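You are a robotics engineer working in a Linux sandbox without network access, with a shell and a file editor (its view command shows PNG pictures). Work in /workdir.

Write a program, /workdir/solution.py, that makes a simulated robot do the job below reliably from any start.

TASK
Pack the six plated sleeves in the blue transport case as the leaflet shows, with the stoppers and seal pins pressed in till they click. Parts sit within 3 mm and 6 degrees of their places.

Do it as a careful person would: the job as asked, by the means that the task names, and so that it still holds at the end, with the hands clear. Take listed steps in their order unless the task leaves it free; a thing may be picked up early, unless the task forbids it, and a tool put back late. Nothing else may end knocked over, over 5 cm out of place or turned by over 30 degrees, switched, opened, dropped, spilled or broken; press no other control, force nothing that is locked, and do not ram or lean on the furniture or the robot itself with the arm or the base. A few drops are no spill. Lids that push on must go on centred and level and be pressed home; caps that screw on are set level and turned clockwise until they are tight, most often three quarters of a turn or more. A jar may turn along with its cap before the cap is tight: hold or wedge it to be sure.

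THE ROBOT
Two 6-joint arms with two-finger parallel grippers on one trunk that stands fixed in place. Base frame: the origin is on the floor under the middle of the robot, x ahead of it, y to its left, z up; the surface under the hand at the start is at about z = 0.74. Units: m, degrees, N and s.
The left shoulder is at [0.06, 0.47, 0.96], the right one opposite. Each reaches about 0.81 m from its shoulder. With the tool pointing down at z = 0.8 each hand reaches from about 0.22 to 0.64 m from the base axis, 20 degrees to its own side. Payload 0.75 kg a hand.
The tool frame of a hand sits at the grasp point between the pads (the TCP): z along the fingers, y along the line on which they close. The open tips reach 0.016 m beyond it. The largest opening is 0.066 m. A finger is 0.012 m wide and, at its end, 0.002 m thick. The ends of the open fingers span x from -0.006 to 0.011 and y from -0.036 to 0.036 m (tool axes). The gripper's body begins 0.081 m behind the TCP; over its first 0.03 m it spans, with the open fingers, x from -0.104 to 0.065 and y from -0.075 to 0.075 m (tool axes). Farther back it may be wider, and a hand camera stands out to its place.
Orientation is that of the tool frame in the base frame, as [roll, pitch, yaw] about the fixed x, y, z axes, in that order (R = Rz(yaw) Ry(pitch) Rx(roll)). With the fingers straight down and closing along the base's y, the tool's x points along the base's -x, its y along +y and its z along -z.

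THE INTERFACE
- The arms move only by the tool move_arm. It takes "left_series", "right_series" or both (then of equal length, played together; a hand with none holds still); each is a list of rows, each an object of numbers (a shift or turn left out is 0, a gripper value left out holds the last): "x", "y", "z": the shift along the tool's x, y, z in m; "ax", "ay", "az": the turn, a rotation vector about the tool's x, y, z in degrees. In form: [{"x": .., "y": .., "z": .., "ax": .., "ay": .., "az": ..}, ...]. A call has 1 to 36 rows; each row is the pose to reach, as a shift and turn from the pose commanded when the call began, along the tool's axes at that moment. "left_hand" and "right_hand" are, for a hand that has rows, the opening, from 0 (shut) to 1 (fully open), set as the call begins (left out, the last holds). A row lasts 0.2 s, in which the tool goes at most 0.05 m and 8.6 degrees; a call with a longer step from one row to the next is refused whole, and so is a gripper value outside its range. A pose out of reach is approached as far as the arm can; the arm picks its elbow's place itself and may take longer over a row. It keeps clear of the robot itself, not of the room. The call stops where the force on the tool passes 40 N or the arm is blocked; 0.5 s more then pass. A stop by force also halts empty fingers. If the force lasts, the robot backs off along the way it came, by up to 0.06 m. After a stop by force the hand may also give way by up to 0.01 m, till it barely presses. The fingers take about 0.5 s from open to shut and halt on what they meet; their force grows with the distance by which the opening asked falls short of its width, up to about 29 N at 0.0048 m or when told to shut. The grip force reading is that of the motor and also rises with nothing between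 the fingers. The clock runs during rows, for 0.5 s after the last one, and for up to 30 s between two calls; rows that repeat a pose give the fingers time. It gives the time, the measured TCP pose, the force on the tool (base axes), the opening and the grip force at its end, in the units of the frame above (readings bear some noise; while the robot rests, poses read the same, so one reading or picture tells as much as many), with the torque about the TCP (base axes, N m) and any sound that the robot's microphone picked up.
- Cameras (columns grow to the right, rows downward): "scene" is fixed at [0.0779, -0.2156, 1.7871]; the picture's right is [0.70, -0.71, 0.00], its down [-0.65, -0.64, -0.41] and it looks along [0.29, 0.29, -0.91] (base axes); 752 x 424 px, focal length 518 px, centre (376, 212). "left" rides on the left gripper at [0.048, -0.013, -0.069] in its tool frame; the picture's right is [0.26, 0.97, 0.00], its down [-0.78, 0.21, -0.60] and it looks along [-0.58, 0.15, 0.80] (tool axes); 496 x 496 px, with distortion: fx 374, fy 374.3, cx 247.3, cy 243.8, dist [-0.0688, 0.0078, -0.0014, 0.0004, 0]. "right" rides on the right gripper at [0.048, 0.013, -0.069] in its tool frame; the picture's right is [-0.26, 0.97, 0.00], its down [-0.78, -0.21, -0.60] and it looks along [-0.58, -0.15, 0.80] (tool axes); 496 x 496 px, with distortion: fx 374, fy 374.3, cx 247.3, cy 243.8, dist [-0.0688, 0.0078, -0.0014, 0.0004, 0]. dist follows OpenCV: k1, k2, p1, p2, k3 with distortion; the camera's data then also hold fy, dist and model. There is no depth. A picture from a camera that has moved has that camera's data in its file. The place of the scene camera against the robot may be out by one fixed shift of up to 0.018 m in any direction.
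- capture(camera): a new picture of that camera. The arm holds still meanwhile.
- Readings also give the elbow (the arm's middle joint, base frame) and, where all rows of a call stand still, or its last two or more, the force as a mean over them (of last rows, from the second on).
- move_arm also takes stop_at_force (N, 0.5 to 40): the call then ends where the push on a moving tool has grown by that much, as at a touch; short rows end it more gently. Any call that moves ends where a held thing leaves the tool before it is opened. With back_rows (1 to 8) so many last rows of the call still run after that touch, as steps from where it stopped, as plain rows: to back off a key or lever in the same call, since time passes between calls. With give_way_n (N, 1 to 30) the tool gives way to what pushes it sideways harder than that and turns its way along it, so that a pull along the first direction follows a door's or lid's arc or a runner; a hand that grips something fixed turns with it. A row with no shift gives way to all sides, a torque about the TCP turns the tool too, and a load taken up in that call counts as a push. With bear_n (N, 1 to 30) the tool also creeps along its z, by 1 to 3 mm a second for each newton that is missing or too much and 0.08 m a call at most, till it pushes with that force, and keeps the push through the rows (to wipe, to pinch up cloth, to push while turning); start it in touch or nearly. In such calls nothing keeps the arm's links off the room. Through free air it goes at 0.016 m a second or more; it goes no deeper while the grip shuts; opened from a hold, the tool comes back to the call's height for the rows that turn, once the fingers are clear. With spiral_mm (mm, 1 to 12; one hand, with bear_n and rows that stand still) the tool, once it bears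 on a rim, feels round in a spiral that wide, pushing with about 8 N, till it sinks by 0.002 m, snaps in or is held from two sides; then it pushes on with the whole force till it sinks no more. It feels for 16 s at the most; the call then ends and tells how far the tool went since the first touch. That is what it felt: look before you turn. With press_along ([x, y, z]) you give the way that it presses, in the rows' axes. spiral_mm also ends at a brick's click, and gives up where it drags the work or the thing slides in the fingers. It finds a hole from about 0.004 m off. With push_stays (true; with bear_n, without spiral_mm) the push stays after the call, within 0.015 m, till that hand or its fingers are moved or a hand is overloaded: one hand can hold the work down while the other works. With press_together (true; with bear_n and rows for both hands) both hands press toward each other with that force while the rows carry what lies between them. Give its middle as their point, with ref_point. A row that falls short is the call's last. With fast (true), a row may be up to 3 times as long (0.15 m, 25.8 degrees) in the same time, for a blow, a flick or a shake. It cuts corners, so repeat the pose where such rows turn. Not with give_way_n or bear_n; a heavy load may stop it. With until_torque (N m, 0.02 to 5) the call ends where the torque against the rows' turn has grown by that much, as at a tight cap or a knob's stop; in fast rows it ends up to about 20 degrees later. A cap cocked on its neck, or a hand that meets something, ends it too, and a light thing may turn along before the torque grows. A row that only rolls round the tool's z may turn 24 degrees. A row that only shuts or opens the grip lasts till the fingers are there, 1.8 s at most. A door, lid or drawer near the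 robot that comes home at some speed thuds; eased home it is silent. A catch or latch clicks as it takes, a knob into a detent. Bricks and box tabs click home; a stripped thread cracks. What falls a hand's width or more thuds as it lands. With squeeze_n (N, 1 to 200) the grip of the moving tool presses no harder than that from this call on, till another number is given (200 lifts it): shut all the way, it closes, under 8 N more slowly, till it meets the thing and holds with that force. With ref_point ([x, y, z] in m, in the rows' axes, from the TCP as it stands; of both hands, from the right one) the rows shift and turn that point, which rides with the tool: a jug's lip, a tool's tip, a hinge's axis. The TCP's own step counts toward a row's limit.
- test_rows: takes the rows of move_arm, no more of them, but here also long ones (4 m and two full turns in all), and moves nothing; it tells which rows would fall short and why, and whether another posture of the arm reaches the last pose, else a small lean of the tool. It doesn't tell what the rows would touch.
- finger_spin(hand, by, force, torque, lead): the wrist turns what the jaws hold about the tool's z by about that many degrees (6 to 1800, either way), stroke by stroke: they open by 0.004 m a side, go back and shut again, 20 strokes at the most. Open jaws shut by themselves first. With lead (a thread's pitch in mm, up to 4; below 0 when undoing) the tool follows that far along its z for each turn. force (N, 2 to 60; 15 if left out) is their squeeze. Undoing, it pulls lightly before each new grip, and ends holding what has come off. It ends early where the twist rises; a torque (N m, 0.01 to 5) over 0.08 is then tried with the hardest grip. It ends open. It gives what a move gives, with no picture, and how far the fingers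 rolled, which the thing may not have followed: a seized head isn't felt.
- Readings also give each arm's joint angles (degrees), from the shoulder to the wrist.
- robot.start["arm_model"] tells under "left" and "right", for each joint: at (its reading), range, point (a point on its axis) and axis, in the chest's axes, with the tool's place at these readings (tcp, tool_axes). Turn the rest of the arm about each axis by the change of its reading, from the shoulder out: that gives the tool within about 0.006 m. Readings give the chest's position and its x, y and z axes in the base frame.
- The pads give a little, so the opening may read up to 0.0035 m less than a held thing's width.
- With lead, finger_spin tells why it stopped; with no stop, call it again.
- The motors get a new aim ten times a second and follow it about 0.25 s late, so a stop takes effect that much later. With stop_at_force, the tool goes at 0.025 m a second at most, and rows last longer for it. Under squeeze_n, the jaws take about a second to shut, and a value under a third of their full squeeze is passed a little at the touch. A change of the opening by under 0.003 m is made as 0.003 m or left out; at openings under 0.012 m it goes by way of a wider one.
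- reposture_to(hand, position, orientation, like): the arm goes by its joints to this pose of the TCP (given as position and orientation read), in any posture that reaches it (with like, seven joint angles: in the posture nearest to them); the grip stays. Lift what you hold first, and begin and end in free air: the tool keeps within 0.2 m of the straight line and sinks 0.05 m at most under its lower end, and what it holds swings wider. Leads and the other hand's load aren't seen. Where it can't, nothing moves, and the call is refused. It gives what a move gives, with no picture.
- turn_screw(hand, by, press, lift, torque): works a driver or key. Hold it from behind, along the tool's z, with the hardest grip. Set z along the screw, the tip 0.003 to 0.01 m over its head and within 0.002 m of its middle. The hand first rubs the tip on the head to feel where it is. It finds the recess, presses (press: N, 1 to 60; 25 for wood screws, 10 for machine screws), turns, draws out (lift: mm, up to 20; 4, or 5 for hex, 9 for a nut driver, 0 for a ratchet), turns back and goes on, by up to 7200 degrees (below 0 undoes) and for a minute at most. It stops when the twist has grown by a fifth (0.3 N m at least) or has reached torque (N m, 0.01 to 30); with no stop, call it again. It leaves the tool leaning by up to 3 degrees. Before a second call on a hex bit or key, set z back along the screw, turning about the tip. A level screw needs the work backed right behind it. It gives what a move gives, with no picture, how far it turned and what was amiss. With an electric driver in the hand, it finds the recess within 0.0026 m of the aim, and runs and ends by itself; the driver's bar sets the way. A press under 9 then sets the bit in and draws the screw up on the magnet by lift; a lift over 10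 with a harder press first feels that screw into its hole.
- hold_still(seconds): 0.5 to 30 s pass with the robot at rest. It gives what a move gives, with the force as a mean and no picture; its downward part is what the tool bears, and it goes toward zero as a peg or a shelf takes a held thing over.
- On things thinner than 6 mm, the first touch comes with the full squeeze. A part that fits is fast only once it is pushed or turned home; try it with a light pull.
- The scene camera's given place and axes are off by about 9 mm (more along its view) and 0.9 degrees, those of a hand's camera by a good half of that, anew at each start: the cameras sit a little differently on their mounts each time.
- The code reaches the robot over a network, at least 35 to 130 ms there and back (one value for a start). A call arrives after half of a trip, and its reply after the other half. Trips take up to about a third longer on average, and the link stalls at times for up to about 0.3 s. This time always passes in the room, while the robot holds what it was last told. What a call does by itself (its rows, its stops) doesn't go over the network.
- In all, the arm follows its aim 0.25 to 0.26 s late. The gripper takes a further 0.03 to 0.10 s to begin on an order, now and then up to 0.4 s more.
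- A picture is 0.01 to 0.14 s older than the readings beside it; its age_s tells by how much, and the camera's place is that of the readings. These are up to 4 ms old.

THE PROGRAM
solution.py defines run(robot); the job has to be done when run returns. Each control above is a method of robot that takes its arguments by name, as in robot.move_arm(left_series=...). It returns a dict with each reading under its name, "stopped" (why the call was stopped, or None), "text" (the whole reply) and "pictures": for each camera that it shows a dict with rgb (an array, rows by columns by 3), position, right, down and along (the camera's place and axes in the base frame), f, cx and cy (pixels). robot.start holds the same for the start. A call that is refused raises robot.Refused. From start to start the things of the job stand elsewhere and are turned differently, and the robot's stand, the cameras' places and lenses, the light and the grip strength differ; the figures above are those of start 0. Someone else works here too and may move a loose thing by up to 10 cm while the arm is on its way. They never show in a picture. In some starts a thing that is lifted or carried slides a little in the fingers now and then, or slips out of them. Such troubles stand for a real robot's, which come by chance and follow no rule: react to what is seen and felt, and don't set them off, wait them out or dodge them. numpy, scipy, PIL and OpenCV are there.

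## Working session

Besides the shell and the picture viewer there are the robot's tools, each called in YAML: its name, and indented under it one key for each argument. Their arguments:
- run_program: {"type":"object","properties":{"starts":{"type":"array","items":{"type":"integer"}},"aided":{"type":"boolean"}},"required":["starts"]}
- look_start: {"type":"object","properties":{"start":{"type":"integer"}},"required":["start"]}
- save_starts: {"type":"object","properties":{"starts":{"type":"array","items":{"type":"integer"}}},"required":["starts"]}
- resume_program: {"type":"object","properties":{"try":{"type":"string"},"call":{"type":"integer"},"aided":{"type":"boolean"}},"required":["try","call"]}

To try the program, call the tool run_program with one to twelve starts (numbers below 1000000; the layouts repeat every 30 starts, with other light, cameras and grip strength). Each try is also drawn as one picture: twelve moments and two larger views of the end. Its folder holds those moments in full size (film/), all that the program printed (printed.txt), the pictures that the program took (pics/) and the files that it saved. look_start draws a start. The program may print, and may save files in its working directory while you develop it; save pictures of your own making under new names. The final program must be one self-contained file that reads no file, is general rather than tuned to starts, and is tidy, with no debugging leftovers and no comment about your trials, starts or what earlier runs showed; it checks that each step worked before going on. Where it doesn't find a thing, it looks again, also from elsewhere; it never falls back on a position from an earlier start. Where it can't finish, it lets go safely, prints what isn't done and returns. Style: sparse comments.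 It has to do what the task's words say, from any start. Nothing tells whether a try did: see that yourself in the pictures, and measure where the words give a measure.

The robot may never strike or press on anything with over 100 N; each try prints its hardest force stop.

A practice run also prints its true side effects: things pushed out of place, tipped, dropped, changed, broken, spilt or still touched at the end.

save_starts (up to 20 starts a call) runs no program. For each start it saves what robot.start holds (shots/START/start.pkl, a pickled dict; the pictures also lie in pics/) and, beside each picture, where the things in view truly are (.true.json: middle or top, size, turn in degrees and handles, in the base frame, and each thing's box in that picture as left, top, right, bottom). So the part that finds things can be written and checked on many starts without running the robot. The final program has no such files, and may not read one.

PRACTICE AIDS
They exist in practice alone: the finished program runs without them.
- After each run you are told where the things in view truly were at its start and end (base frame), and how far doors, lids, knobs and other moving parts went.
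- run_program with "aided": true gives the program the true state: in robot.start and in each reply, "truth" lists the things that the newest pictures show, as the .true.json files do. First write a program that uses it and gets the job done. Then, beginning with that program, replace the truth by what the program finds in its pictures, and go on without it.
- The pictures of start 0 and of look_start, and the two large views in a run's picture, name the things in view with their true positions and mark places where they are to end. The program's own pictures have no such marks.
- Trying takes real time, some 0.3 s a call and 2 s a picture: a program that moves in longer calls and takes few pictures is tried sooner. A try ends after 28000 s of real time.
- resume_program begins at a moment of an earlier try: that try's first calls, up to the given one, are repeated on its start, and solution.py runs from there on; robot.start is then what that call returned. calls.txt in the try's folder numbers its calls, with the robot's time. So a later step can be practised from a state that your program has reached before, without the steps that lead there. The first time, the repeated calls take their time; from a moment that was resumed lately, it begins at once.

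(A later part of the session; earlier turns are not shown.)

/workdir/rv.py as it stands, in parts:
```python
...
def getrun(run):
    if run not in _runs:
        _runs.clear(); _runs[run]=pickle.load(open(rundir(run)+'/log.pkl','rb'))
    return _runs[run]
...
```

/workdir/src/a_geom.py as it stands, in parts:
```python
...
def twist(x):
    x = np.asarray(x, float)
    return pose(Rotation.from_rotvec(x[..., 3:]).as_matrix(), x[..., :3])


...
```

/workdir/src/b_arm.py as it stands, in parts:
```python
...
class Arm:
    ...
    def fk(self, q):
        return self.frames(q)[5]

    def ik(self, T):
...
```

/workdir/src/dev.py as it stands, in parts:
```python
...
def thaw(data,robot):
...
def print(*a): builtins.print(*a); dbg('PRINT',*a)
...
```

View /workdir/v/a.png

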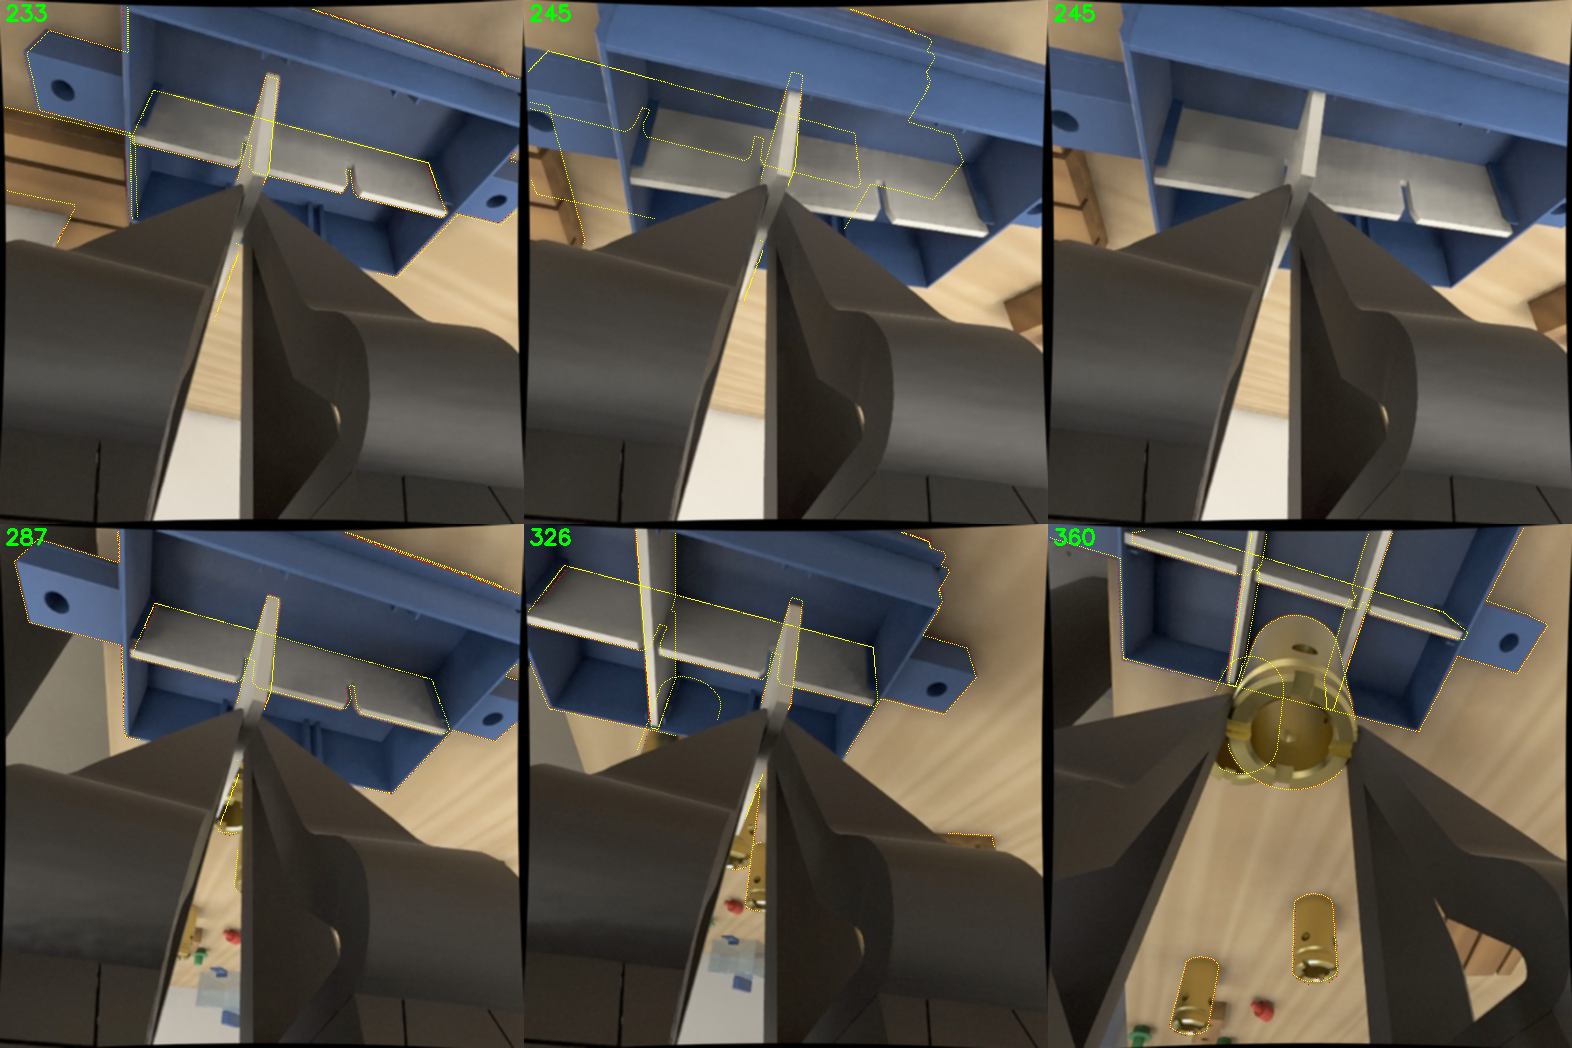

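```bash
cd /workdir && grep -e 'TRUE.*divider' runs/024_start28/out.txt | head -8; for r in runs/02[0-4]_*; do echo $r $(grep TROUBLE $r/out.txt | cut -d' ' -f3- | sort | uniq -c | tr '\n' ';'); done; for r in runs/02[34]_*; do echo $r; awk '/^== call/{on=($0~/divider/)} on&&/lower/{s=s" "$(NF)} on&&/SEAT/{print s" | "$0; s=""}' $r/out.txt | cut -c1-150; grep 'TRUE short' $r/out.txt | tail -2 | cut -c1-100| tr '\n' ' '; echo; done
```

```text
   TRUE long divider [0.26 0.97 1.  ] 0.0 [0.744, 0.778]
   TRUE short divider [22.01  0.62  1.  ] 90.0 [0.744, 0.778]
   TRUE short divider [22. -0.  1.] 90.0 [0.744, 0.778]
   TRUE short divider [-23.   0.   1.] 90.0 [0.744, 0.778]
runs/020_start0
runs/020_start1
runs/020_start2 1 something lies under the case;
runs/020_start3
runs/020_start4
runs/020_start8
runs/021_start0 4 the seal pin does not enter its hole; 1 the short divider does not slide in; 3 the stopper does not enter its hole;
runs/021_start1 6 the seal pin does not enter its hole; 2 the stopper does not enter its hole;
runs/021_start2 4 the hood does not slide on; 4 the stopper does not enter its hole;
runs/021_start3 1 the long divider does not slide in; 7 the stopper does not enter its hole;
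runs/021_start4 8 the stopper does not enter its hole;
runs/021_start8 1 the short divider does not slide in; 7 the stopper does not enter its hole;
runs/022_start4
runs/023_start11
runs/023_start12
runs/023_start2 1 lost sight of the case;
runs/023_start4 1 the long divider does not slide in;
runs/023_start5
runs/023_start7
runs/023_start9
runs/024_start10 1 lost sight of the hood; 4 lost sight of the seal pin; 9 the hood is nowhere to be seen;
runs/024_start12
runs/024_start16 2 lost sight of the sleeve; 8 the sleeve is nowhere to be seen;
runs/024_start26
runs/024_start28 1 lost sight of the case; 1 the short divider does not slide in; 11 the sleeve is nowhere to be seen; 1 the sleeve slipped from the hand;
runs/024_start6 2 lost sight of the sleeve; 1 the right arm is blocked;
runs/024_start9 4 the hood does not slide on;
runs/023_start11
 1.8 0.6 1.1 3.6 2.0 2.5 3.7 2.2 2.3 3.4 1.9 -3.2 |    SEAT [  -2.     0.1    3.9   -0.3    0.3 -179.9]
 -2.0 -2.3 1.8 2.6 1.8 3.4 3.6 1.6 5.3 -1.5 4.9 6.4 |    SEAT [ 22.   -2.6   4.    0.1  -0.1 -89.7]
 -3.5 3.1 -2.0 2.7 3.3 2.1 4.5 6.0 5.0 5.5 5.4 5.8 |    SEAT [-22.2  -1.1   4.   -0.    0.  -90.5]
   TRUE short divider [-22.8   0.3   1. ] 90.0 [0.744, 0.778]    TRUE short divider [21.84 -0.02  1.  ] 89.0 [0.744, 0.778] 
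runs/023_start12
 1.6 2.7 2.1 0.7 2.8 1.6 2.4 3.7 3.2 2.5 4.1 4.9 6.6 |    SEAT [-0.4 -0.1  3.9  0.1  0.1  0.3]
 2.4 2.1 2.7 3.0 2.2 3.3 1.6 4.7 5.0 4.4 3.1 6.1 |    SEAT [22.6 -3.4  4.1  0.4  0.4 90. ]
 -1.9 -1.1 3.3 1.4 2.6 2.6 3.2 4.0 4.3 7.1 |    SEAT [-22.9  -1.7   4.    0.6   0.6  90.3]
   TRUE short divider [23.01  0.6   1.  ] -90.0 [0.744, 0.778]    TRUE short divider [-23.    0.4   1. ] -91.0 [0.744, 0.778] 
runs/023_start2
 0.8 2.1 2.1 1.8 3.1 1.9 1.7 2.4 2.3 5.2 |    SEAT [  -0.4   -0.6    3.8   -0.2   -0.1 -179.9]
 1.6 2.6 1.9 0.6 2.4 2.5 2.4 2.3 5.7 9.2 |    SEAT [ 22.7  -1.    3.9  -0.2   0.2 -89.9]
 3.0 2.6 3.3 2.5 2.6 2.4 3.5 4.1 5.3 |    SEAT [-21.9  -2.    4.1  -0.4   0.4 -90.1]
   TRUE short divider [-21.84  -0.36   1.  ] 90.0 [0.744, 0.778]    TRUE short divider [22.8  0.1  1. ] 90.0 [0.744, 0.778] 
runs/023_start4
 2.2 2.7 5.2 6.2 -1.5 4.8 5.5 1.0 2.7 4.2 4.7 7.2 7.2 5.7 -3.1 1.5 1.7 2.8 2.6 3.6 5.0 |    SEAT [  -1.     0.1    3.9   -0.3    0.2 -179.8]
 2.4 0.8 2.9 0.5 1.4 2.4 4.5 4.6 5.2 5.9 8.3 |    SEAT [ 22.8  -1.6   4.   -0.    0.  -90.1]
 2.8 3.3 2.2 3.2 2.7 3.3 2.9 4.4 |    SEAT [-21.9  -1.8   4.   -0.    0.  -90.1]
   TRUE short divider [-23.  -1.   1.] 90.0 [0.744, 0.778]    TRUE short divider [22. -0.  1.] 89.0 [0.744, 0.778] 
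runs/023_start5
 3.6 3.1 5.2 6.1 1.2 -2.8 -4.0 2.0 -3.3 -3.6 2.7 3.3 -4.0 |    SEAT [  -1.3   -0.5    4.    -0.6    0.2 -179.9]
 -2.2 2.4 1.5 2.2 2.4 2.7 3.7 3.6 |    SEAT [ 22.5  -2.    4.   -0.   -0.  -89.5]
 2.2 3.4 3.1 3.7 4.7 5.8 5.4 5.6 6.6 4.6 3.9 5.4 9.7 10.5 |    SEAT [-22.   -2.    4.   -0.    0.  -89.9]
   TRUE short divider [-22.32  -1.34   1.  ] -90.0 [0.744, 0.778]    TRUE short divider [22.45 -0.89  1.  ] -90.0 [0.744, 0.778] 
runs/023_start7
 2.1 3.4 2.6 2.5 2.0 1.6 2.9 3.7 |    SEAT [  -1.2   -0.5    3.9   -0.3    0.2 -179.9]
 2.7 1.8 3.3 0.4 2.3 3.1 1.8 3.0 7.3 |    SEAT [ 23.2  -1.2   4.   -0.1   0.1 -89.7]
 2.9 2.1 2.0 2.6 2.8 2.5 2.5 3.1 3.2 5.6 |    SEAT [-22.6  -1.5   4.1  -0.3   0.3 -89.9]
   TRUE short divider [23.01  0.61  1.  ] -90.0 [0.744, 0.778]    TRUE short divider [-22.09   0.46   1.  ] -90.0 [0.744, 0.778] 
runs/023_start9
 3.2 2.4 2.2 1.7 3.2 2.8 1.9 3.9 5.4 |    SEAT [  -1.3   -0.6    3.8   -0.2    0.2 -179.8]
 2.2 2.3 3.0 2.8 3.0 2.5 1.4 5.5 6.5 |    SEAT [ 22.4  -2.2   4.   -0.2   0.2 -90.2]
 1.9 1.7 2.0 2.0 3.2 1.7 2.9 3.2 |    SEAT [-21.6  -1.4   4.    0.2  -0.2 -90.2]
   TRUE short divider [-21.99  -0.77   1.  ] 90.0 [0.744, 0.778]    TRUE short divider [23.02 -0.2   1.  ] 90.0 [0.744, 0.778] 
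runs/024_start10
 2.7 3.3 3.9 3.0 4.5 2.8 1.8 2.4 2.6 2.1 2.1 2.4 2.6 |    SEAT [  -1.4   -0.3    3.9   -0.4   -0.1 -179.9]
 3.9 3.3 3.4 2.0 2.2 3.9 3.1 3.0 2.7 6.0 |    SEAT [ 22.2  -2.1   3.9  -0.    0.  -89.7]
 -2.5 3.7 1.9 2.1 2.7 3.1 3.0 |    SEAT [-21.8  -1.3   4.   -0.    0.  -90. ]
   TRUE short divider [-23.    0.4   1. ] 90.0 [0.744, 0.778]    TRUE short divider [22.01  0.62  1.  ] 90.0 [0.744, 0.778] 
runs/024_start12
 2.6 1.8 3.2 4.3 4.5 -2.9 3.4 3.2 2.4 2.4 1.6 2.1 2.6 5.4 4.0 6.8 |    SEAT [-0.7 -0.3  4.   0.1  0.2  0.2]
 4.1 1.5 2.0 2.6 2.6 2.2 2.7 3.0 3.5 5.4 8.2 |    SEAT [22.9 -2.1  4.   0.   0.  90.4]
 2.6 3.0 1.2 2.7 3.1 2.3 3.2 4.4 11.1 10.6 |    SEAT [-22.8  -1.6   4.    0.    0.   90.3]
   TRUE short divider [22.47  0.5   1.  ] -90.0 [0.744, 0.778]    TRUE short divider [-21.95   0.36   1.  ] -90.0 [0.744, 0.778] 
runs/024_start16
 3.1 1.5 2.9 1.9 3.3 3.2 3.4 2.8 1.7 1.9 3.4 4.3 |    SEAT [ -1.2   0.3   4.1   0.5  -0.1 179.8]
 3.2 2.9 2.8 1.7 3.5 2.6 1.9 3.4 4.0 4.5 4.4 5.6 |    SEAT [ 22.2  -2.1   4.    0.1  -0.1 -89.8]
 2.1 2.9 2.7 3.6 3.1 3.1 2.2 3.2 4.3 4.2 5.7 |    SEAT [-22.5  -2.3   4.   -0.    0.  -90.1]
   TRUE short divider [21.84 -0.36  1.  ] -90.0 [0.744, 0.778]    TRUE short divider [-22.54  -0.86   1.  ] -90.0 [0.744, 0.778] 
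runs/024_start26
 1.9 2.1 2.3 2.5 1.6 2.1 4.0 -3.9 3.8 4.1 4.0 |    SEAT [  -0.9   -0.3    3.9   -0.4   -0.4 -179.9]
 2.8 2.8 1.3 2.9 1.7 2.5 4.2 6.8 |    SEAT [ 22.2  -1.1   4.   -0.4   0.4 -90.1]
 -2.9 3.2 1.3 2.2 2.0 3.3 2.7 5.5 5.9 |    SEAT [-22.7  -1.6   4.1  -0.4   0.4 -90. ]
   TRUE short divider [23.01  0.6   1.  ] 90.0 [0.744, 0.778]    TRUE short divider [-22.     0.38   1.  ] 90.0 [0.744, 0.778] 
runs/024_start28
 0.3 1.4 1.4 1.9 2.7 2.1 1.6 3.5 3.6 2.8 2.2 4.0 3.8 |    SEAT [  -1.9   -0.3    4.    -0.1    0.8 -179.7]
 3.7 5.3 7.1 7.5 10.4 8.6 9.3 8.2 8.2 7.0 7.5 5.5 7.8 11.6 19.4 |    SEAT [21.9  2.5  3.9 -0.  -0.1 89.8]
 3.2 3.8 3.1 2.6 3.5 3.1 1.3 5.4 7.9 |    SEAT [-23.    2.    3.9   0.    0.   90.3]
   TRUE short divider [22. -0.  1.] 90.0 [0.744, 0.778]    TRUE short divider [-23.   0.   1.] 90.0 [0.744, 0.778] 
runs/024_start6
 2.1 2.1 1.1 0.6 2.8 3.2 2.2 2.6 2.3 1.8 2.3 |    SEAT [  -0.7   -0.     3.8   -0.5    0.7 -179.9]
 3.2 2.6 3.5 3.2 2.8 2.5 2.4 2.8 |    SEAT [ 22.4  -1.3   4.   -0.   -0.  -89.6]
 2.4 2.6 2.3 2.5 -2.7 1.4 3.7 3.6 3.1 3.1 2.8 |    SEAT [-21.8  -2.3   4.1  -0.2   0.2 -90.4]
   TRUE short divider [-23.   1.   1.] 90.0 [0.744, 0.778]    TRUE short divider [22.  1.  1.] 90.0 [0.744, 0.778] 
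runs/024_start9
 3.3 2.3 2.5 2.7 2.6 2.3 3.4 2.0 3.8 4.5 |    SEAT [  -1.1   -0.5    3.9   -0.4   -0.5 -179.7]
 3.7 2.0 3.9 2.3 3.2 3.0 3.7 3.2 5.4 |    SEAT [ 22.2  -1.8   4.    0.   -0.  -90.1]
 2.9 2.9 2.5 4.0 3.4 2.5 2.9 3.6 |    SEAT [-22.2  -0.8   4.    0.   -0.  -90.1]
   TRUE short divider [-22.02   0.23   1.  ] 90.0 [0.744, 0.778]    TRUE short divider [23.02 -0.2   1.  ] 90.0 [0.744, 0.778] 
```

```bash
cd /workdir && for r in 021_start0 021_start3 021_start8 023_start4; do echo $r; grep -v -e measure -e TRUE runs/$r/out.txt | grep -B19 'divider does not' | cut -c1-130 | grep -v -e '==' -e gripped; done; grep -v -e measure -e TRUE runs/024_start9/out.txt | grep -A95 '== call.* hood' | grep -v -e settle | cut -c1-150 | head -130
```

```text
021_start0
   left [0.58 0.34 0.79] goal 0 cost 4.6 grasp [-14.   0.  24.] tilt 25
   in hand 194 short divider [(28, 43), (36, 43), (38, 44)] [ 0.8 -0.   0.2  0.7  0.9  0.2] w 0.002
   off [-0.5  1.2 -2.9 -0.4  1.2 -0.2]
    settle 3 [-0.13  0.06 -0.27  0.34 -0.54  0.2 ]
    bring [-0.6 -0.4  1.  -0.2  0.1  0.4] Fz 2.7
    bring [ 0.2 -0.5  1.  -0.1  0.1  0.2] Fz 1.8
    bring [-1.6  1.  -2.9  0.2  0.3  0.1] Fz -2.8
    lower [-1.05  1.19 25.39] Fz 2.5
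    lower [ 0.08 -0.93 22.52] Fz 2.0
    lower [-0.01 -0.72 19.63] Fz 2.8
    lower [-0.64 -0.04 17.16] Fz 3.0
    lower [-0.54 -0.14 14.36] Fz 3.6
    lower [-0.47 -0.61 12.1 ] Fz 4.6
    lower [-0.5  -0.98 11.34] Fz 4.5
    lower [-0.01 -0.97 10.32] Fz 5.5
    lower [-0.12 -1.1   9.72] Fz 4.3
    lower [-0.12 -1.01  9.52] Fz 4.6
TROUBLE 210 the short divider does not slide in
021_start3
   left [0.63 0.22 0.77] goal 0 cost 10.8 grasp [-34.   0.  24.] tilt 30
    settle 3 [-0.59 -1.41 -3.02 -0.94  0.19 -0.12]
    settle 2 [-0.93  0.19  0.29  0.32  0.1  -0.39]
   in hand 148 long divider [(133, 148), (143, 143), (141, 143)] [ 0.2 -0.1  0.1  0.3  0.1 -0.1] w 0.0019
   left [0.63 0.22 0.79] goal 0 cost 6.6 grasp [-34.   0.  24.] tilt 30
   in hand 150 long divider [(134, 145), (133, 141), (134, 142)] [ 0.1 -0.  -0.  -0.   0.1 -0. ] w 0.0019
   off [ 2.3 -0.6  1.2  0.3 -0.4  0.4]
    settle 4 [ 0.39  0.01  0.22 -0.14  0.43 -0.11]
    bring [-0.6 -0.3 -1.2 -0.3  0.2  0.5] Fz 2.6
    bring [-0.1  0.6 -1.  -0.2 -0.1  0.2] Fz 1.1
    bring [-0.4  1.9  0.8 -0.   0.1  0.2] Fz -4.1
    lower [ 2.3  -0.98 32.5 ] Fz -3.7
    lower [ 2.45 -1.28 31.13] Fz 3.4
    lower [ 2.46 -1.12 30.96] Fz 4.6
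    lower [ 2.53 -1.24 30.86] Fz 5.4
TROUBLE 161 the long divider does not slide in
021_start8
    lower [ 0.57 -0.16  1.16] Fz 3.6
   SEAT [22.5  0.4  4.1 -0.7 -0.7 90. ]
   left [0.58 0.22 0.77] goal 0 cost 5.7 grasp [-20.   0.  24.] tilt 10
    settle 3 [ 0.04 -0.47 -4.85 -0.05 -0.7   0.05]
    settle 1 [ 0.43 -0.   -0.45  0.28 -0.24 -0.15]
   in hand 222 short divider [(72, 78), (73, 78), (75, 77)] [ 0.1  0.  -0.1 -0.1 -0.   0.2] w 0.002
   left [0.58 0.22 0.79] goal 0 cost 4.9 grasp [-20.   0.  24.] tilt 10
   in hand 224 short divider [(43, 47), (45, 49), (45, 49)] [ 0.2 -0.   0.   0.2  0.   0. ] w 0.002
   off [-0.2 -0.4  0.9 -0.2  0.1  0.3]
    settle 3 [-0.41  0.15  0.59  0.05  0.18  0.17]
    bring [-0.6  1.7  2.   0.5  0.1  0.3] Fz 3.3
    bring [-0.1 -0.8  0.2 -0.1 -0.2  0.1] Fz 0.7
    bring [-0.2  1.1  1.4  0.2  0.   0.2] Fz 2.7
    lower [ 0.63 -1.01 33.29] Fz 5.5
    lower [ 0.68 -1.06 33.12] Fz 5.3
TROUBLE 232 the short divider does not slide in
023_start4
   left [0.58 0.22 0.79] goal 0 cost 4.2 grasp [-11.   0.  24.] tilt 15
   in hand 176 long divider [(137, 137), (137, 138), (139, 139)] [-0.   0.  -0.1  0.1  0.  -0.1] w 0.0018
   off [ 1.2  1.   1.7  0.6 -0.1  0.5]
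    settle 6 [-0.17 -0.15  1.05 -0.02  0.18  0.04]
    bring [ 0.  -0.1 -0.4  0.1  0.   0.2] Fz 1.5
    bring [-1.7  1.7  0.6 -0.1  0.   0.3] Fz 2.2
    bring [-0.8  2.3  1.2  0.   0.2  0.5] Fz -1.8
    lower [ 2.9  -0.23 32.86] Fz -1.5
    lower [ 2.77 -0.14 31.18] Fz 4.8
    lower [ 1.95  0.99 27.68] Fz 5.5
    lower [-1.72  0.67 20.95] Fz 1.0
    lower [-1.27 -0.68 16.88] Fz 2.7
    lower [-2.16 -0.03 13.87] Fz 4.2
    lower [ 1.08 -1.74 11.78] Fz 4.7
    lower [ 1.64 -2.23 10.5 ] Fz 7.2
    lower [ 0.99 -2.18  7.82] Fz 7.2
    lower [ 0.41 -1.61  7.01] Fz 5.7
TROUBLE 195 the long divider does not slide in
== call 590 t 971.5 real 801 hood
   SEAT [ 44.4 -24.3  52.1  -0.   -0.  -29.8]
  AUDIT [np.float64(1.2), np.float64(0.9), np.float64(1.9), np.float64(0.4), np.float64(0.4), np.float64(1.8)]
   gripped 0.0125 skew 0 [ 0.2  0.2 -0.6 -0.1  0.  -0.4] q [-39.91  40.65  74.58   3.78  54.09   1.71]
    bring [ 0.4  1.5 -3.8  0.4 -0.1 -0.3] Fz -7.0
    bring [ 0.4  1.3 -2.6  0.4 -0.2 -0.3] Fz -6.3
   SEAT [ 44.5 -22.4  52.2   0.1  -0.  -29.7]
   gripped 0.0125 skew 0 [-0.3 -0.3 -0.5 -0.1 -0.1 -0.2] q [-43.98  39.53  78.68   4.94  40.94  -2.79]
    bring [-2.3  0.  -3.6  0.1  0.7 -0.1] Fz -8.0
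    bring [-1.5 -0.2 -1.5 -0.   0.3 -0.1] Fz 0.3
   SEAT [  -0.1  -22.9   52.2   -0.1    0.  -120. ]
  AUDIT [np.float64(1.2), np.float64(0.9), np.float64(0.5), np.float64(0.4), np.float64(0.4), np.float64(0.4)]
  workload 3.287265603430373 [] 0
== call 642 t 1063.9 real 874 hood
   right [ 0.69 -0.26  0.78] goal 0 cost 14.8 skew 21 grasp [ 0.   0.  71.9] tilt 48
   gripped 0.0156 skew 21 [-0.4  0.6 -0.8 -0.2 -0.2 -0.7] q [ 30.52  58.65  52.04 -52.86  52.03  84.89]
   in hand 657 hood [(33, 55), (49, 62), (55, 61)] [ 2.3 -0.2  1.3 -0.9  5.4 -0.1] w 0.0156
== call 657 t 1103.0 real 900 hood
   right [ 0.69 -0.25  0.81] goal 0 cost 6.8 skew 0 grasp [ 0.   0.  71.9] tilt 48
   in hand 660 hood [(40, 61), (41, 63), (42, 57)] [-0.1  0.   0.1  0.1 -0.3  0.1] w 0.0156
   off [-0.8 -0.9  1.7  0.2  0.3  0.2]
    lower [ 0.3  -1.71 31.34] Fz -0.7
    lower [ 0.41 -0.08 27.92] Fz 1.2
    lower [ 1.03  0.56 26.45] Fz 1.1
    lower [ 0.2   0.33 22.47] Fz 1.3
    lower [-0.42 -0.31 17.09] Fz -0.1
    lower [-0.   -0.22 11.89] Fz 1.2
    lower [ 0.03 -0.07  8.81] Fz 1.2
    lower [0.14 0.13 5.61] Fz 1.0
    lower [ 0.69 -0.19  1.03] Fz 1.2
    lower [-0.11  0.33 -0.26] Fz 0.6
    lower [ 1.38  0.11 24.54] Fz 2.7
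    lower [ 1.55  0.79 24.68] Fz 4.2
    lower [ 1.44  1.04 24.6 ] Fz 4.1
    lower [ 1.47  1.19 24.52] Fz 5.0
    lower [ 1.4   1.05 24.1 ] Fz 5.1
== call 682 t 1137.5 real 942 hood
TROUBLE 682 the hood does not slide on
== call 683 t 1140.6 real 947 hood
   right [0.46 0.09 0.88] goal 0 cost 7.2 skew 0 grasp [ 0.   0.  71.9] tilt 48
   in hand 685 hood [(43, 60), (44, 60), (47, 61)] [-0.3  0.1  0.2  0.3  0.4  0.3] w 0.0156
   off [-0.1  0.2 -0.3  0.1 -0.3 -0.3]
    lower [-0.17 -1.03 32.35] Fz 1.6
    lower [ 0.88 -0.3  28.98] Fz -0.4
    lower [ 0.33  0.59 25.72] Fz 1.9
    lower [-0.52 -0.1  21.16] Fz 0.3
    lower [ 0.42 -0.06 16.98] Fz 0.5
    lower [ 0.49 -0.71 11.75] Fz 1.2
    lower [ 0.73 -0.21  9.29] Fz 1.7
    lower [-0.36 -0.65  3.76] Fz 0.3
    lower [0.38 1.   1.63] Fz 0.6
    lower [-0.6   1.18  0.92] Fz 0.0
    lower [ 0.73  0.42 24.19] Fz 2.8
    lower [ 0.99  0.85 24.15] Fz 4.2
    lower [ 1.01  0.86 24.05] Fz 4.7
    lower [ 0.95  1.13 23.64] Fz 5.0
    lower [ 0.02  1.13 22.54] Fz 5.9
    lower [ 0.56  2.03 21.98] Fz 6.7
== call 704 t 1164.2 real 979 hood
TROUBLE 704 the hood does not slide on
== call 705 t 1167.4 real 982 hood
   right [0.46 0.09 0.87] goal 0 cost 7.0 skew 0 grasp [ 0.   0.  71.9] tilt 48
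   in hand 707 hood [(48, 59), (52, 58), (52, 58)] [-0.5  0.  -0.   0.2  1.1  0.2] w 0.0156
   off [ 1.1  0.4  1.1  0.4 -1.1 -0.1]
    lower [ 0.13 -1.16 31.52] Fz 0.1
    lower [-0.45 -0.99 25.2 ] Fz -0.1
    lower [-0.14  0.49 22.64] Fz 2.1
    lower [-0.76  0.51 18.34] Fz 2.3
    lower [-1.61  0.08 12.62] Fz 1.3
    lower [-0.1   0.66 10.66] Fz 0.5
    lower [0.89 0.1  7.14] Fz 1.4
    lower [ 0.16 -1.07  1.69] Fz 1.0
    lower [ 1.2  -0.88 -0.21] Fz 0.9
    lower [-0.2   0.05 22.8 ] Fz 2.5
    lower [-0.13  0.75 22.78] Fz 4.4
    lower [-0.    0.85 22.68] Fz 5.3
    lower [ 0.13  1.44 21.92] Fz 5.6
== call 726 t 1191.2 real 1007 hood
TROUBLE 726 the hood does not slide on
== call 727 t 1194.3 real 1010 hood
   right [0.46 0.08 0.88] goal 0 cost 7.9 skew 0 grasp [ 0.   0.  71.9] tilt 48
   in hand 729 hood [(49, 58), (48, 56), (47, 57)] [-0.2 -0.  -0.1  0.   0.6  0. ] w 0.0156
   off [ 1.5 -0.1 -1.1 -0.1 -0.8 -0.3]
    lower [-0.43 -0.93 32.32] Fz 0.8
    lower [-0.78 -1.29 26.28] Fz 1.3
    lower [ 0.63  1.71 23.67] Fz 1.7
    lower [-0.01 -0.16 19.48] Fz 0.7
    lower [-0.59 -0.6  12.74] Fz 0.7
    lower [0.22 0.39 9.14] Fz 1.4
    lower [ 1.92 -0.67  6.37] Fz 1.8
    lower [0.35 0.56 2.72] Fz 1.3
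    lower [-1.5  -0.44 -1.64] Fz 0.8
    lower [ 0.08  0.23 22.9 ] Fz 2.1
    lower [ 0.59  0.75 22.55] Fz 3.7
    lower [ 1.31  1.22 22.24] Fz 4.1
    lower [ 1.01  1.22 22.04] Fz 5.2
    lower [ 0.8   1.13 22.04] Fz 6.3
== call 747 t 1216.7 real 1033 hood
TROUBLE 747 the hood does not slide on
== call 748 t 1219.9 real 1036 hood
   right [0.46 0.08 0.87] goal 0 cost 7.1 skew 0 grasp [ 0.   0.  71.9] tilt 48
   in hand 750 hood [(48, 56), (50, 57), (49, 58)] [-0.1 -0.  -0.1  0.   0.6 -0. ] w 0.0156
   off [ 1.6  0.  -2.   0.  -0.7  0.1]
    lower [ 0.56 -0.39 33.22] Fz 0.0
    lower [-0.19 -0.39 29.16] Fz 1.4
    lower [ 0.43 -0.04 26.18] Fz 1.6
    lower [ 0.19  0.04 23.22] Fz 1.0
    lower [ 0.01 -0.26 20.51] Fz 1.2
    lower [-0.65 -0.88 14.49] Fz 0.7
    lower [-0.59 -1.08  8.83] Fz 0.1
    lower [-0.58  0.51  5.42] Fz 1.8
    lower [-0.4   0.84  2.64] Fz 1.8
    lower [-0.18  0.81  0.22] Fz 1.2
    lower [ 0.01 -0.09 24.81] Fz 1.6
    lower [ 0.33  0.   21.91] Fz 2.1
    lower [ 0.98  0.71 21.06] Fz 2.5
    lower [ 1.23  0.09 18.35] Fz 3.1
    lower [-0.72 -0.6  11.34] Fz 0.2
    lower [-1.19 -0.93  5.93] Fz 2.0
    lower [0.24 0.16 2.43] Fz 1.2
    lower [0.77 1.14 1.9 ] Fz 3.4
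    lower [0.26 1.53 0.65] Fz 2.1
   SEAT [   0.8   -0.2   19.8    0.2   -0.1 -179.9]
== call 783 t 1259.6 real 1075 seal pin
  workload 2.700769083020508 [] 0
== call 783 t 1259.6 real 1076 seal pin
   left [ 0.35 -0.1   0.75] goal 1 cost 8.7 skew 0 grasp [ 1.1 -0.  24. ] tilt 50
   gripped 0.0164 skew 0 [-0.2  0.6  0.5 -0.3  0.2  0.4] q [-55.87  56.37  66.36 -44.79  37.06  79.5 ]
   in hand 797 seal pin [(19, 32), (19, 32), (25, 30)] [-0.1 -0.  -0.  -0.   0.  -0. ] w 0.0164
== call 797 t 1289.7 real 1095 seal pin
```

```bash
cd /workdir && grep -A1 'gripped.*skew [^0]' runs/02[34]*/out.txt | cut -c1-170 | grep -v '^--'; echo; grep -v -e measure -e TRUE -e settle -e lower -e bring runs/024_start10/out.txt | sed -n '/call.*hood/,$p' | cut -c1-170 | head -5;  grep -v -e measure -e TRUE -e settle -e lower -e bring runs/024_start10/out.txt | cut -c1-200 | head -60
```

```text
runs/024_start10/out.txt:   gripped 0.0156 skew -35 [ 1.3 -3.7  1.8  0.   0.1 -0.6] q [ 22.75  58.12  55.26  49.33  32.84 107.25]
runs/024_start10/out.txt-   in hand 147 hood [(14, 98), (47, 100), (75, 104)] [ 5.1 -0.9  7.7  1.8  2.5 -0.6] w 0.0156
runs/024_start10/out.txt:   gripped 0.022 skew -35 [-0.3 -0.3 -0.1 -0.1 -0.1  0.1] q [ 30.91  64.23  45.64  29.87  58.69 -77.33]
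runs/024_start10/out.txt-== call 172 t 422.1 real 298 long divider
runs/024_start10/out.txt:   gripped 0.022 skew -35 [ 0.7 -0.8 -0.8  0.2  0.2 -0.6] q [ 32.34  64.49  43.19  23.1   61.49 -72.73]
runs/024_start10/out.txt-== call 194 t 488.5 real 338 long divider
runs/024_start10/out.txt:   gripped 0.022 skew -35 [ 0.4 -0.5  0.8  0.2 -0.   0.2] q [ 32.29  64.67  43.26  23.53  61.34 -72.51]
runs/024_start10/out.txt-== call 218 t 558.6 real 391 long divider
runs/024_start10/out.txt:   gripped 0.022 skew -35 [-0.5  0.7  1.5  0.2 -0.1 -0. ] q [ 30.9   62.87  48.73  30.49  57.32 -79.37]
runs/024_start10/out.txt-== call 242 t 625.0 real 439 long divider
runs/024_start10/out.txt:   gripped 0.0164 skew -35 [ 0.4  1.1 -0.5 -0.1  0.1 -0. ] q [ 32.29  63.3   45.66  23.76  60.74 -73.26]
runs/024_start10/out.txt-   in hand 263 seal pin [(1, 38), (15, 37), (35, 36)] [-6.1  0.3  2.2  0.3  0.5  0.4] w 0.0164
runs/024_start12/out.txt:   gripped 0.0164 skew 14 [ 0.7 -0.8  0.5  0.1 -0.4 -0.3] q [-30.16  68.58  43.63 -37.99  31.2   50.32]
runs/024_start12/out.txt-   in hand 147 seal pin [(0, 26), (13, 25), (15, 24)] [-1.8 -0.3  0.3 -0.2  0.7  0. ] w 0.0164
runs/024_start9/out.txt:   gripped 0.0156 skew 21 [-0.4  0.6 -0.8 -0.2 -0.2 -0.7] q [ 30.52  58.65  52.04 -52.86  52.03  84.89]
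runs/024_start9/out.txt-   in hand 657 hood [(33, 55), (49, 62), (55, 61)] [ 2.3 -0.2  1.3 -0.9  5.4 -0.1] w 0.0156

== call 809 t 1551.5 real 1194 hood
  AUDIT [np.float64(0.4), np.float64(0.7), np.float64(1.4), np.float64(1.5), np.float64(1.9), np.float64(0.1)]
   gripped 0.0124 skew 0 [ 0.3  0.  -0.7  0.   0.1  0.1] q [-34.8   42.12  73.5   -3.19  45.12   5.84]
   SEAT [ 44.8  23.8  51.8  -0.1   0.  -20.2]
   gripped 0.0124 skew 0 [ 0.6  0.2 -0.3  0.1  0.1 -0.4] q [-42.48  46.06  71.32   3.6   28.5   -6.87]
   dividers [[(56, 96), (34, 75)], [(63, 72), (56, 96), (53, 91)]]
left off [-0.7  -0.12 -0.43  1.73 -0.71 -1.46] mount [ 47.07 -13.25 -74.34] [-31.07 -23.6   72.46] n 15
right off [-0.48 -0.82  0.28  1.26 -0.32  3.57] mount [ 48.28  12.82 -67.04] [-26.67 -33.85 100.54] n 15
case(560 83 760 y90)  leaflet(821 126 872 y-2)  hood(679 -123 784 y90)  rack(660 309 749 y84)  pin block(403 81 750 y90)  sleeve(404 -27 768 y-12)  sleeve(467 169 769 y0)  sleeve(532 357 769 y5)  slee
== call 106 t 262.0 real 184 long divider
  rack effort inf
  better rack 0.036 180 18 5.364206960739498 0
   gripped 0.002 skew 0 [ 0.2 -0.6 -0.4 -0.   0.2 -0. ] q [ -8.15  59.23  46.3  -17.83  75.    92.84]
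   dividers [[(63, 169), (78, 140), (46, 104)], [(93, 103), (148, 205), (78, 140)]]
   sought rack [0.62 0.31 0.75] -> [(array([0.63, 0.31, 0.75]), np.float64(0.06077212671738532))]
  workload 24.163206874097902 ['seal pin'] 0
  better [0.56 0.08] 90.10181442619678 ['seal pin'] 18.913206874097902
  unblock seal pin ['hood']
   carry hood [ 0.68 -0.12  0.78] right cost 19.4 skew -35 to [ 0.3  -0.16] 13
   gripped 0.0156 skew -35 [ 1.3 -3.7  1.8  0.   0.1 -0.6] q [ 22.75  58.12  55.26  49.33  32.84 107.25]
   in hand 147 hood [(14, 98), (47, 100), (75, 104)] [ 5.1 -0.9  7.7  1.8  2.5 -0.6] w 0.0156
   carry hood [ 0.68 -0.12  0.81] right cost 5.8 skew 0 to [ 0.3  -0.16] 13
   in hand 151 hood [(89, 130), (96, 123), (92, 120)] [-0.   0.1  0.2 -0.6 -0.1  0.2] w 0.0156
   off [-3.1 -0.5  0.5 -0.3  0.9 -0.9]
   in hand 155 hood [(90, 130), (97, 123), (90, 120)] [-0.   0.   0.1 -0.3  0.1 -0. ] w 0.0156
   off [-0.1 -1.4 -0.4 -0.8  0.2 -0.7]
   [call 161] None ['heard: thud, thud']
   carry seal pin [ 0.55 -0.06  0.75] right cost 16.1 skew -35 to [ 0.36 -0.06] 1
   gripped 0.022 skew -35 [-0.3 -0.3 -0.1 -0.1 -0.1  0.1] q [ 30.91  64.23  45.64  29.87  58.69 -77.33]
== call 172 t 422.1 real 298 long divider
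TROUBLE 172 lost sight of the seal pin
   sought seal pin [ 0.55 -0.06  0.75] -> [(array([0.4 , 0.19, 0.75]), np.float64(89.99633830170184)), (array([ 0.55, -0.07,  0.75]), np.float64(90.00114216884454))]
== call 183 t 457.9 real 316 long divider
  rack effort 3.424520475254113
  workload 24.163206874097902 ['seal pin'] 0
  better [0.56 0.08] 90.10181442619678 ['seal pin'] 18.913206874097902
   carry seal pin [ 0.55 -0.07  0.75] right cost 15.9 skew -35 to [0.36 0.08] 20
   gripped 0.022 skew -35 [ 0.7 -0.8 -0.8  0.2  0.2 -0.6] q [ 32.34  64.49  43.19  23.1   61.49 -72.73]
== call 194 t 488.5 real 338 long divider
TROUBLE 194 lost sight of the seal pin
   sought seal pin [ 0.55 -0.07  0.75] -> [(array([0.4 , 0.19, 0.75]), np.float64(89.99633830170184)), (array([ 0.55, -0.07,  0.75]), np.float64(90.00114216884454))]
== call 205 t 524.2 real 362 long divider
  rack effort 3.424520475254113
  workload 24.163206874097902 ['seal pin'] 0
  better [0.56 0.08] 90.10181442619678 ['seal pin'] 18.913206874097902
   carry seal pin [ 0.55 -0.07  0.75] right cost 16.4 skew -35 to [0.36 0.08] 20
   gripped 0.022 skew -35 [ 0.4 -0.5  0.8  0.2 -0.   0.2] q [ 32.29  64.67  43.26  23.53  61.34 -72.51]
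== call 218 t 558.6 real 391 long divider
TROUBLE 218 lost sight of the seal pin
   sought seal pin [ 0.55 -0.07  0.75] -> [(array([0.4 , 0.19, 0.75]), np.float64(89.99633830170184)), (array([ 0.55, -0.07,  0.75]), np.float64(90.00114216884454))]
== call 229 t 592.1 real 413 long divider
  rack effort 3.424520475254113
  workload 24.163206874097902 ['seal pin'] 0
  better [0.56 0.08] 90.10181442619678 ['seal pin'] 18.913206874097902
   carry seal pin [ 0.55 -0.07  0.75] right cost 17.3 skew -35 to [ 0.36 -0.06] 1
   gripped 0.022 skew -35 [-0.5  0.7  1.5  0.2 -0.1 -0. ] q [ 30.9   62.87  48.73  30.49  57.32 -79.37]
== call 242 t 625.0 real 439 long divider
TROUBLE 242 lost sight of the seal pin
   sought seal pin [ 0.55 -0.07  0.75] -> [(array([0.4 , 0.19, 0.75]), np.float64(89.99633830170184)), (array([ 0.55, -0.07,  0.75]), np.float64(90.00114216884454))]
== call 253 t 660.9 real 458 long divider
  rack effort 3.424520475254113
  workload 24.163206874097902 ['seal pin'] 0
  better [0.56 0.08] 90.10181442619678 ['seal pin'] 18.913206874097902
   carry seal pin [ 0.55 -0.07  0.75] right cost 17.5 skew -35 to [0.36 0.08] 20
   gripped 0.0164 skew -35 [ 0.4  1.1 -0.5 -0.1  0.1 -0. ] q [ 32.29  63.3   45.66  23.76  60.74 -73.26]
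```

```bash
cd /workdir && grep -v -e TRUE -e lower -e bring runs/024_start6/out.txt | cut -c1-260 | grep -B14 -A22 'arm is blocked' | grep -v measure; python3 - <<'E'
from rv import *
D=getrun('24_6')
for name,k,x,n in D['log'][1:]:
    if 456<=n<=472 and name!='capture': print(n,name,len(k.get('right_series',[])),x['right_position'],x['right_ft_force'],x['right_grip_width'],x['right_joint angles'],x['right_elbow'],x['stopped'])
E
```

```text
== call 447 t 853.0 real 647 sleeve
   right [ 0.65 -0.03  0.77] goal None cost 18.9 skew 0 grasp [ 0.  0. 50.] tilt 45
    settle 3 [ 0.6   0.94 -3.06 -0.04 -0.14  0.06]
    settle 2 [ 0.1  -0.37 -0.55  0.19  0.05 -0.22]
   gripped 0.0334 skew 0 [-0.1  0.  -0.3  0.1  0.2 -0.4] q [36.34 64.03 44.08  0.12 27.41 -3.22]
   in hand 462 sleeve [(85, 126), (84, 126), (83, 125)] [ 0.   0.1  0.2 -0.1 -0.2  0.1] w 0.0334
== call 462 t 886.6 real 666 sleeve
   right [ 0.65 -0.03  0.79] goal None cost 15.6 skew 0 grasp [ 0.  0. 50.] tilt 45
== call 465 t 892.8 real 671 sleeve
TROUBLE 465 the right arm is blocked
== call 466 t 894.0 real 672 sleeve
   right [ 0.65 -0.03  0.79] goal None cost 16.3 skew 0 grasp [ 0.  0. 50.] tilt 45
   in hand 470 sleeve [(109, 126), (109, 124), (109, 125)] [ 0.   0.  -0.4 -0.1  0.2  0.1] w 0.0334
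   off [ 1.6 -1.   2.2 -0.4 -0.2  0.1]
    settle 0 [ 1.06  0.38  1.56  0.43  0.02 -0.46]
== call 478 t 916.4 real 688 sleeve
   left [0.34 0.14 0.77] goal 0 cost 10.3 skew 0 grasp [ 0.  0. 50.] tilt 40
== call 485 t 935.7 real 697 sleeve
TROUBLE 485 lost sight of the sleeve
   sought sleeve [0.34 0.14 0.77] -> [(array([0.34, 0.14, 0.77]), np.float64(0.0))]
== call 496 t 974.8 real 717 sleeve
   left [0.34 0.14 0.77] goal 0 cost 10.6 skew 0 grasp [ 0.  0. 50.] tilt 40
== call 500 t 991.4 real 726 sleeve
TROUBLE 500 lost sight of the sleeve
   sought sleeve [0.34 0.14 0.77] -> [(array([0.34, 0.14, 0.77]), np.float64(0.0))]
456 move_arm 3 [0.6402, -0.0435, 0.8217] [4.7, 2.4, 2.0] 0.0496 [36.3, 61.8, 0.0, 44.7, 0.3, 29.0, -3.0] [0.2961, -0.2969, 1.0489] None
457 move_arm 10 [0.6399, -0.0433, 0.8017] [-10.3, -7.8, 3.6] 0.0496 [36.3, 63.7, 0.0, 44.7, 0.1, 27.2, -2.9] [0.298, -0.2948, 1.0391] None
458 move_arm 3 [0.6414, -0.0423, 0.8031] [-6.2, -2.2, 3.1] 0.0496 [36.3, 64.1, 0.0, 43.9, 0.0, 27.2, -2.7] [0.298, -0.295, 1.0368] None
459 move_arm 3 [0.6406, -0.0422, 0.8022] [-6.7, -6.0, 1.7] 0.0496 [36.3, 64.1, 0.0, 43.9, 0.4, 27.4, -3.4] [0.298, -0.295, 1.0368] None
460 move_arm 2 [0.6406, -0.0426, 0.802] [-7.3, -6.2, 2.0] 0.0334 [36.4, 64.1, 0.0, 43.9, 0.0, 27.6, -3.1] [0.298, -0.295, 1.0368] None
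461 move_arm 12 [0.6403, -0.0421, 0.827] [19.9, 14.7, -7.8] 0.0334 [36.4, 61.9, 0.0, 43.2, 0.0, 31.0, -3.6] [0.2959, -0.2961, 1.0489] None
463 move_arm 27 [0.6343, -0.0474, 0.8346] [4.7, 3.4, -0.9] 0.0334 [36.4, 61.5, 0.0, 40.5, -0.4, 38.4, -3.6] [0.295, -0.2969, 1.0509] stopped in row 6 (right hand): the force on the tool passed its limit at 40 N (the readings are from after the stop); the commanded pose is now the measured one
464 move_arm 25 [0.6294, -0.0474, 0.8448] [-11.0, -8.8, -1.4] 0.0334 [36.6, 61.6, 0.0, 37.3, -0.3, 44.0, -3.9] [0.2939, -0.296, 1.05] stopped in row 7 (right hand): the force on the tool passed its limit at 40 N (the readings are from after the stop); the commanded pose is now the measured one
465 move_arm 26 [0.6259, -0.0481, 0.8617] [-11.4, -9.7, -2.6] 0.0334 [36.8, 61.6, 0.0, 33.1, -0.5, 50.2, -4.0] [0.2941, -0.2949, 1.0499] stopped in row 7 (right hand): the force on the tool passed its limit at 40 N (the readings are from after the stop); the commanded pose is now the measured one
466 move_arm 13 [0.6271, -0.0511, 0.8601] [-9.4, -6.0, -1.2] 0.0334 [36.6, 61.6, 0.0, 33.5, -0.5, 50.1, -4.1] [0.2949, -0.296, 1.05] stopped in row 3 (right hand): the force on the tool passed its limit at 40 N (the readings are from after the stop); the commanded pose is now the measured one
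467 move_arm 25 [0.6191, -0.0504, 0.8622] [-8.3, -6.3, -1.7] 0.0334 [36.9, 61.5, 0.0, 32.5, 0.0, 53.4, -5.2] [0.294, -0.2949, 1.0511] stopped in row 7 (right hand): the force on the tool passed its limit at 40 N (the readings are from after the stop); the commanded pose is now the measured one
468 move_arm 26 [0.3439, 0.1313, 0.8312] [-1.2, -2.0, 0.8] 0.0334 [58.7, 50.5, 0.0, 65.9, 44.6, 30.1, -67.3] [0.2, -0.2401, 1.1049] None
469 reposture_to 0 [0.3413, 0.1285, 0.8184] [-0.8, -2.7, 0.6] 0.0334 [58.7, 51.5, 0.0, 65.9, 44.6, 30.4, -66.3] [0.2008, -0.2378, 1.0999] None
471 move_arm 9 [0.3391, 0.1276, 0.8028] [-1.3, -3.7, 1.2] 0.0334 [58.7, 53.1, 0.0, 65.9, 46.2, 30.1, -68.2] [0.2029, -0.2353, 1.0928] None
472 move_arm 3 [0.3402, 0.1294, 0.803] [0.6, 0.3, 1.1] 0.0334 [58.7, 53.3, 0.0, 65.9, 47.7, 29.4, -69.7] [0.2037, -0.234, 1.092] None
```

```bash
cd /workdir && python3 - <<'E'
from rv import *
D=getrun('24_6')
S=thaw(D['marks'][462],None); a=S.arms[1]
print(a.crank,a.upper,a.fore,a.hand,a.command,a.q,a.lag)
for name,k,x,n in D['log'][1:]:
    if n in(463,):
        for r in k['right_series'][:12]:
            T=a.fk(a.command)@twist([r['x'],r['y'],r['z'],*np.radians([r['ax'],r['ay'],r['az']])]); print(a.ik(T),T[:3,3]*1e3)
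        print(x['text'])
E
tail -5 runs/024_start6/printed.txt
```

```text
11.235987498738787 0.30586058915787107 0.3000130997139958 0.1997202293209178 [36.4  58.74 42.87 -0.22 30.5  -3.28] [36.37 61.84 43.31  0.18 30.85 -3.77] [[ 0.01 -0.78 -0.33 -0.31  0.11 -0.05]
 [ 0.11  1.07 -0.11 -0.04  0.13  0.15]]
[36.4  58.05 42.05 -0.19 32.31 -3.67] [646.92 -37.65 880.87]
[36.4  56.98 41.46 -0.24 33.98 -3.6 ] [646.43 -38.16 894.78]
[36.4  56.03 40.62 -0.29 35.77 -3.54] [645.95 -38.68 908.69]
[36.4  55.23 39.51 -0.35 37.69 -3.48] [645.46 -39.21 922.62]
[36.4  54.58 38.09 -0.39 39.76 -3.42] [644.97 -39.74 936.55]
[37.35 54.17 39.11  0.87 39.6  -5.02] [634.38 -29.16 934.2 ]
[39.03 53.36 40.69  2.88 39.3  -7.84] [615.89 -11.05 933.01]
[ 41.44  52.2   42.96   5.75  38.88 -11.87] [588.44  13.39 931.55]
[ 43.85  51.05  45.22   8.62  38.46 -15.9 ] [559.89  36.08 930.34]
[ 46.25  49.89  47.49  11.49  38.04 -19.93] [530.38  56.99 929.39]
[ 48.66  48.73  49.75  14.36  37.62 -23.96] [500.03  76.08 928.67]
[ 51.07  47.58  52.01  17.23  37.2  -27.99] [468.98  93.32 928.18]
time_s: 889.0
left_position: [0.3124, 0.4465, 1.0035]
left_orientation: [179.1, 1.7, 173.6]
left_ft_force: [0.8, -0.2, 0.4]
left_moment: [0.03, 0.2, -0.02]
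left_grip_width: 0.0437
left_grasp_force: 0.0
left_joint angles: [6.0, -20.0, 0.0, 121.4, -0.9, 76.9, -0.2]
left_elbow: [0.0139, 0.4751, 1.262]
right_position: [0.6343, -0.0474, 0.8346]
right_orientation: [-176.5, 39.5, -138.6]
right_ft_force: [4.7, 3.4, -0.9]
right_moment: [-0.07, 0.16, -0.01]
right_grip_width: 0.0334
right_grasp_force: 26.9
right_joint angles: [36.4, 61.5, 0.0, 40.5, -0.4, 38.4, -3.6]
right_elbow: [0.295, -0.2969, 1.0509]
right joints allow a turn about the tool's z of: [180.0, -170.0]
chest position: [0.0, 0.0001, 0.96]
chest axes: [[1.0, 0.0, -0.0001], [0.0, 1.0, 0.0], [0.0001, 0.0, 1.0]]
stops so far: 1, the hardest at 40 N
stopped in row 6 (right hand): the force on the tool passed its limit at 40 N (the readings are from after the stop); the commanded pose is now the measured one
The case is packed and sealed.
```

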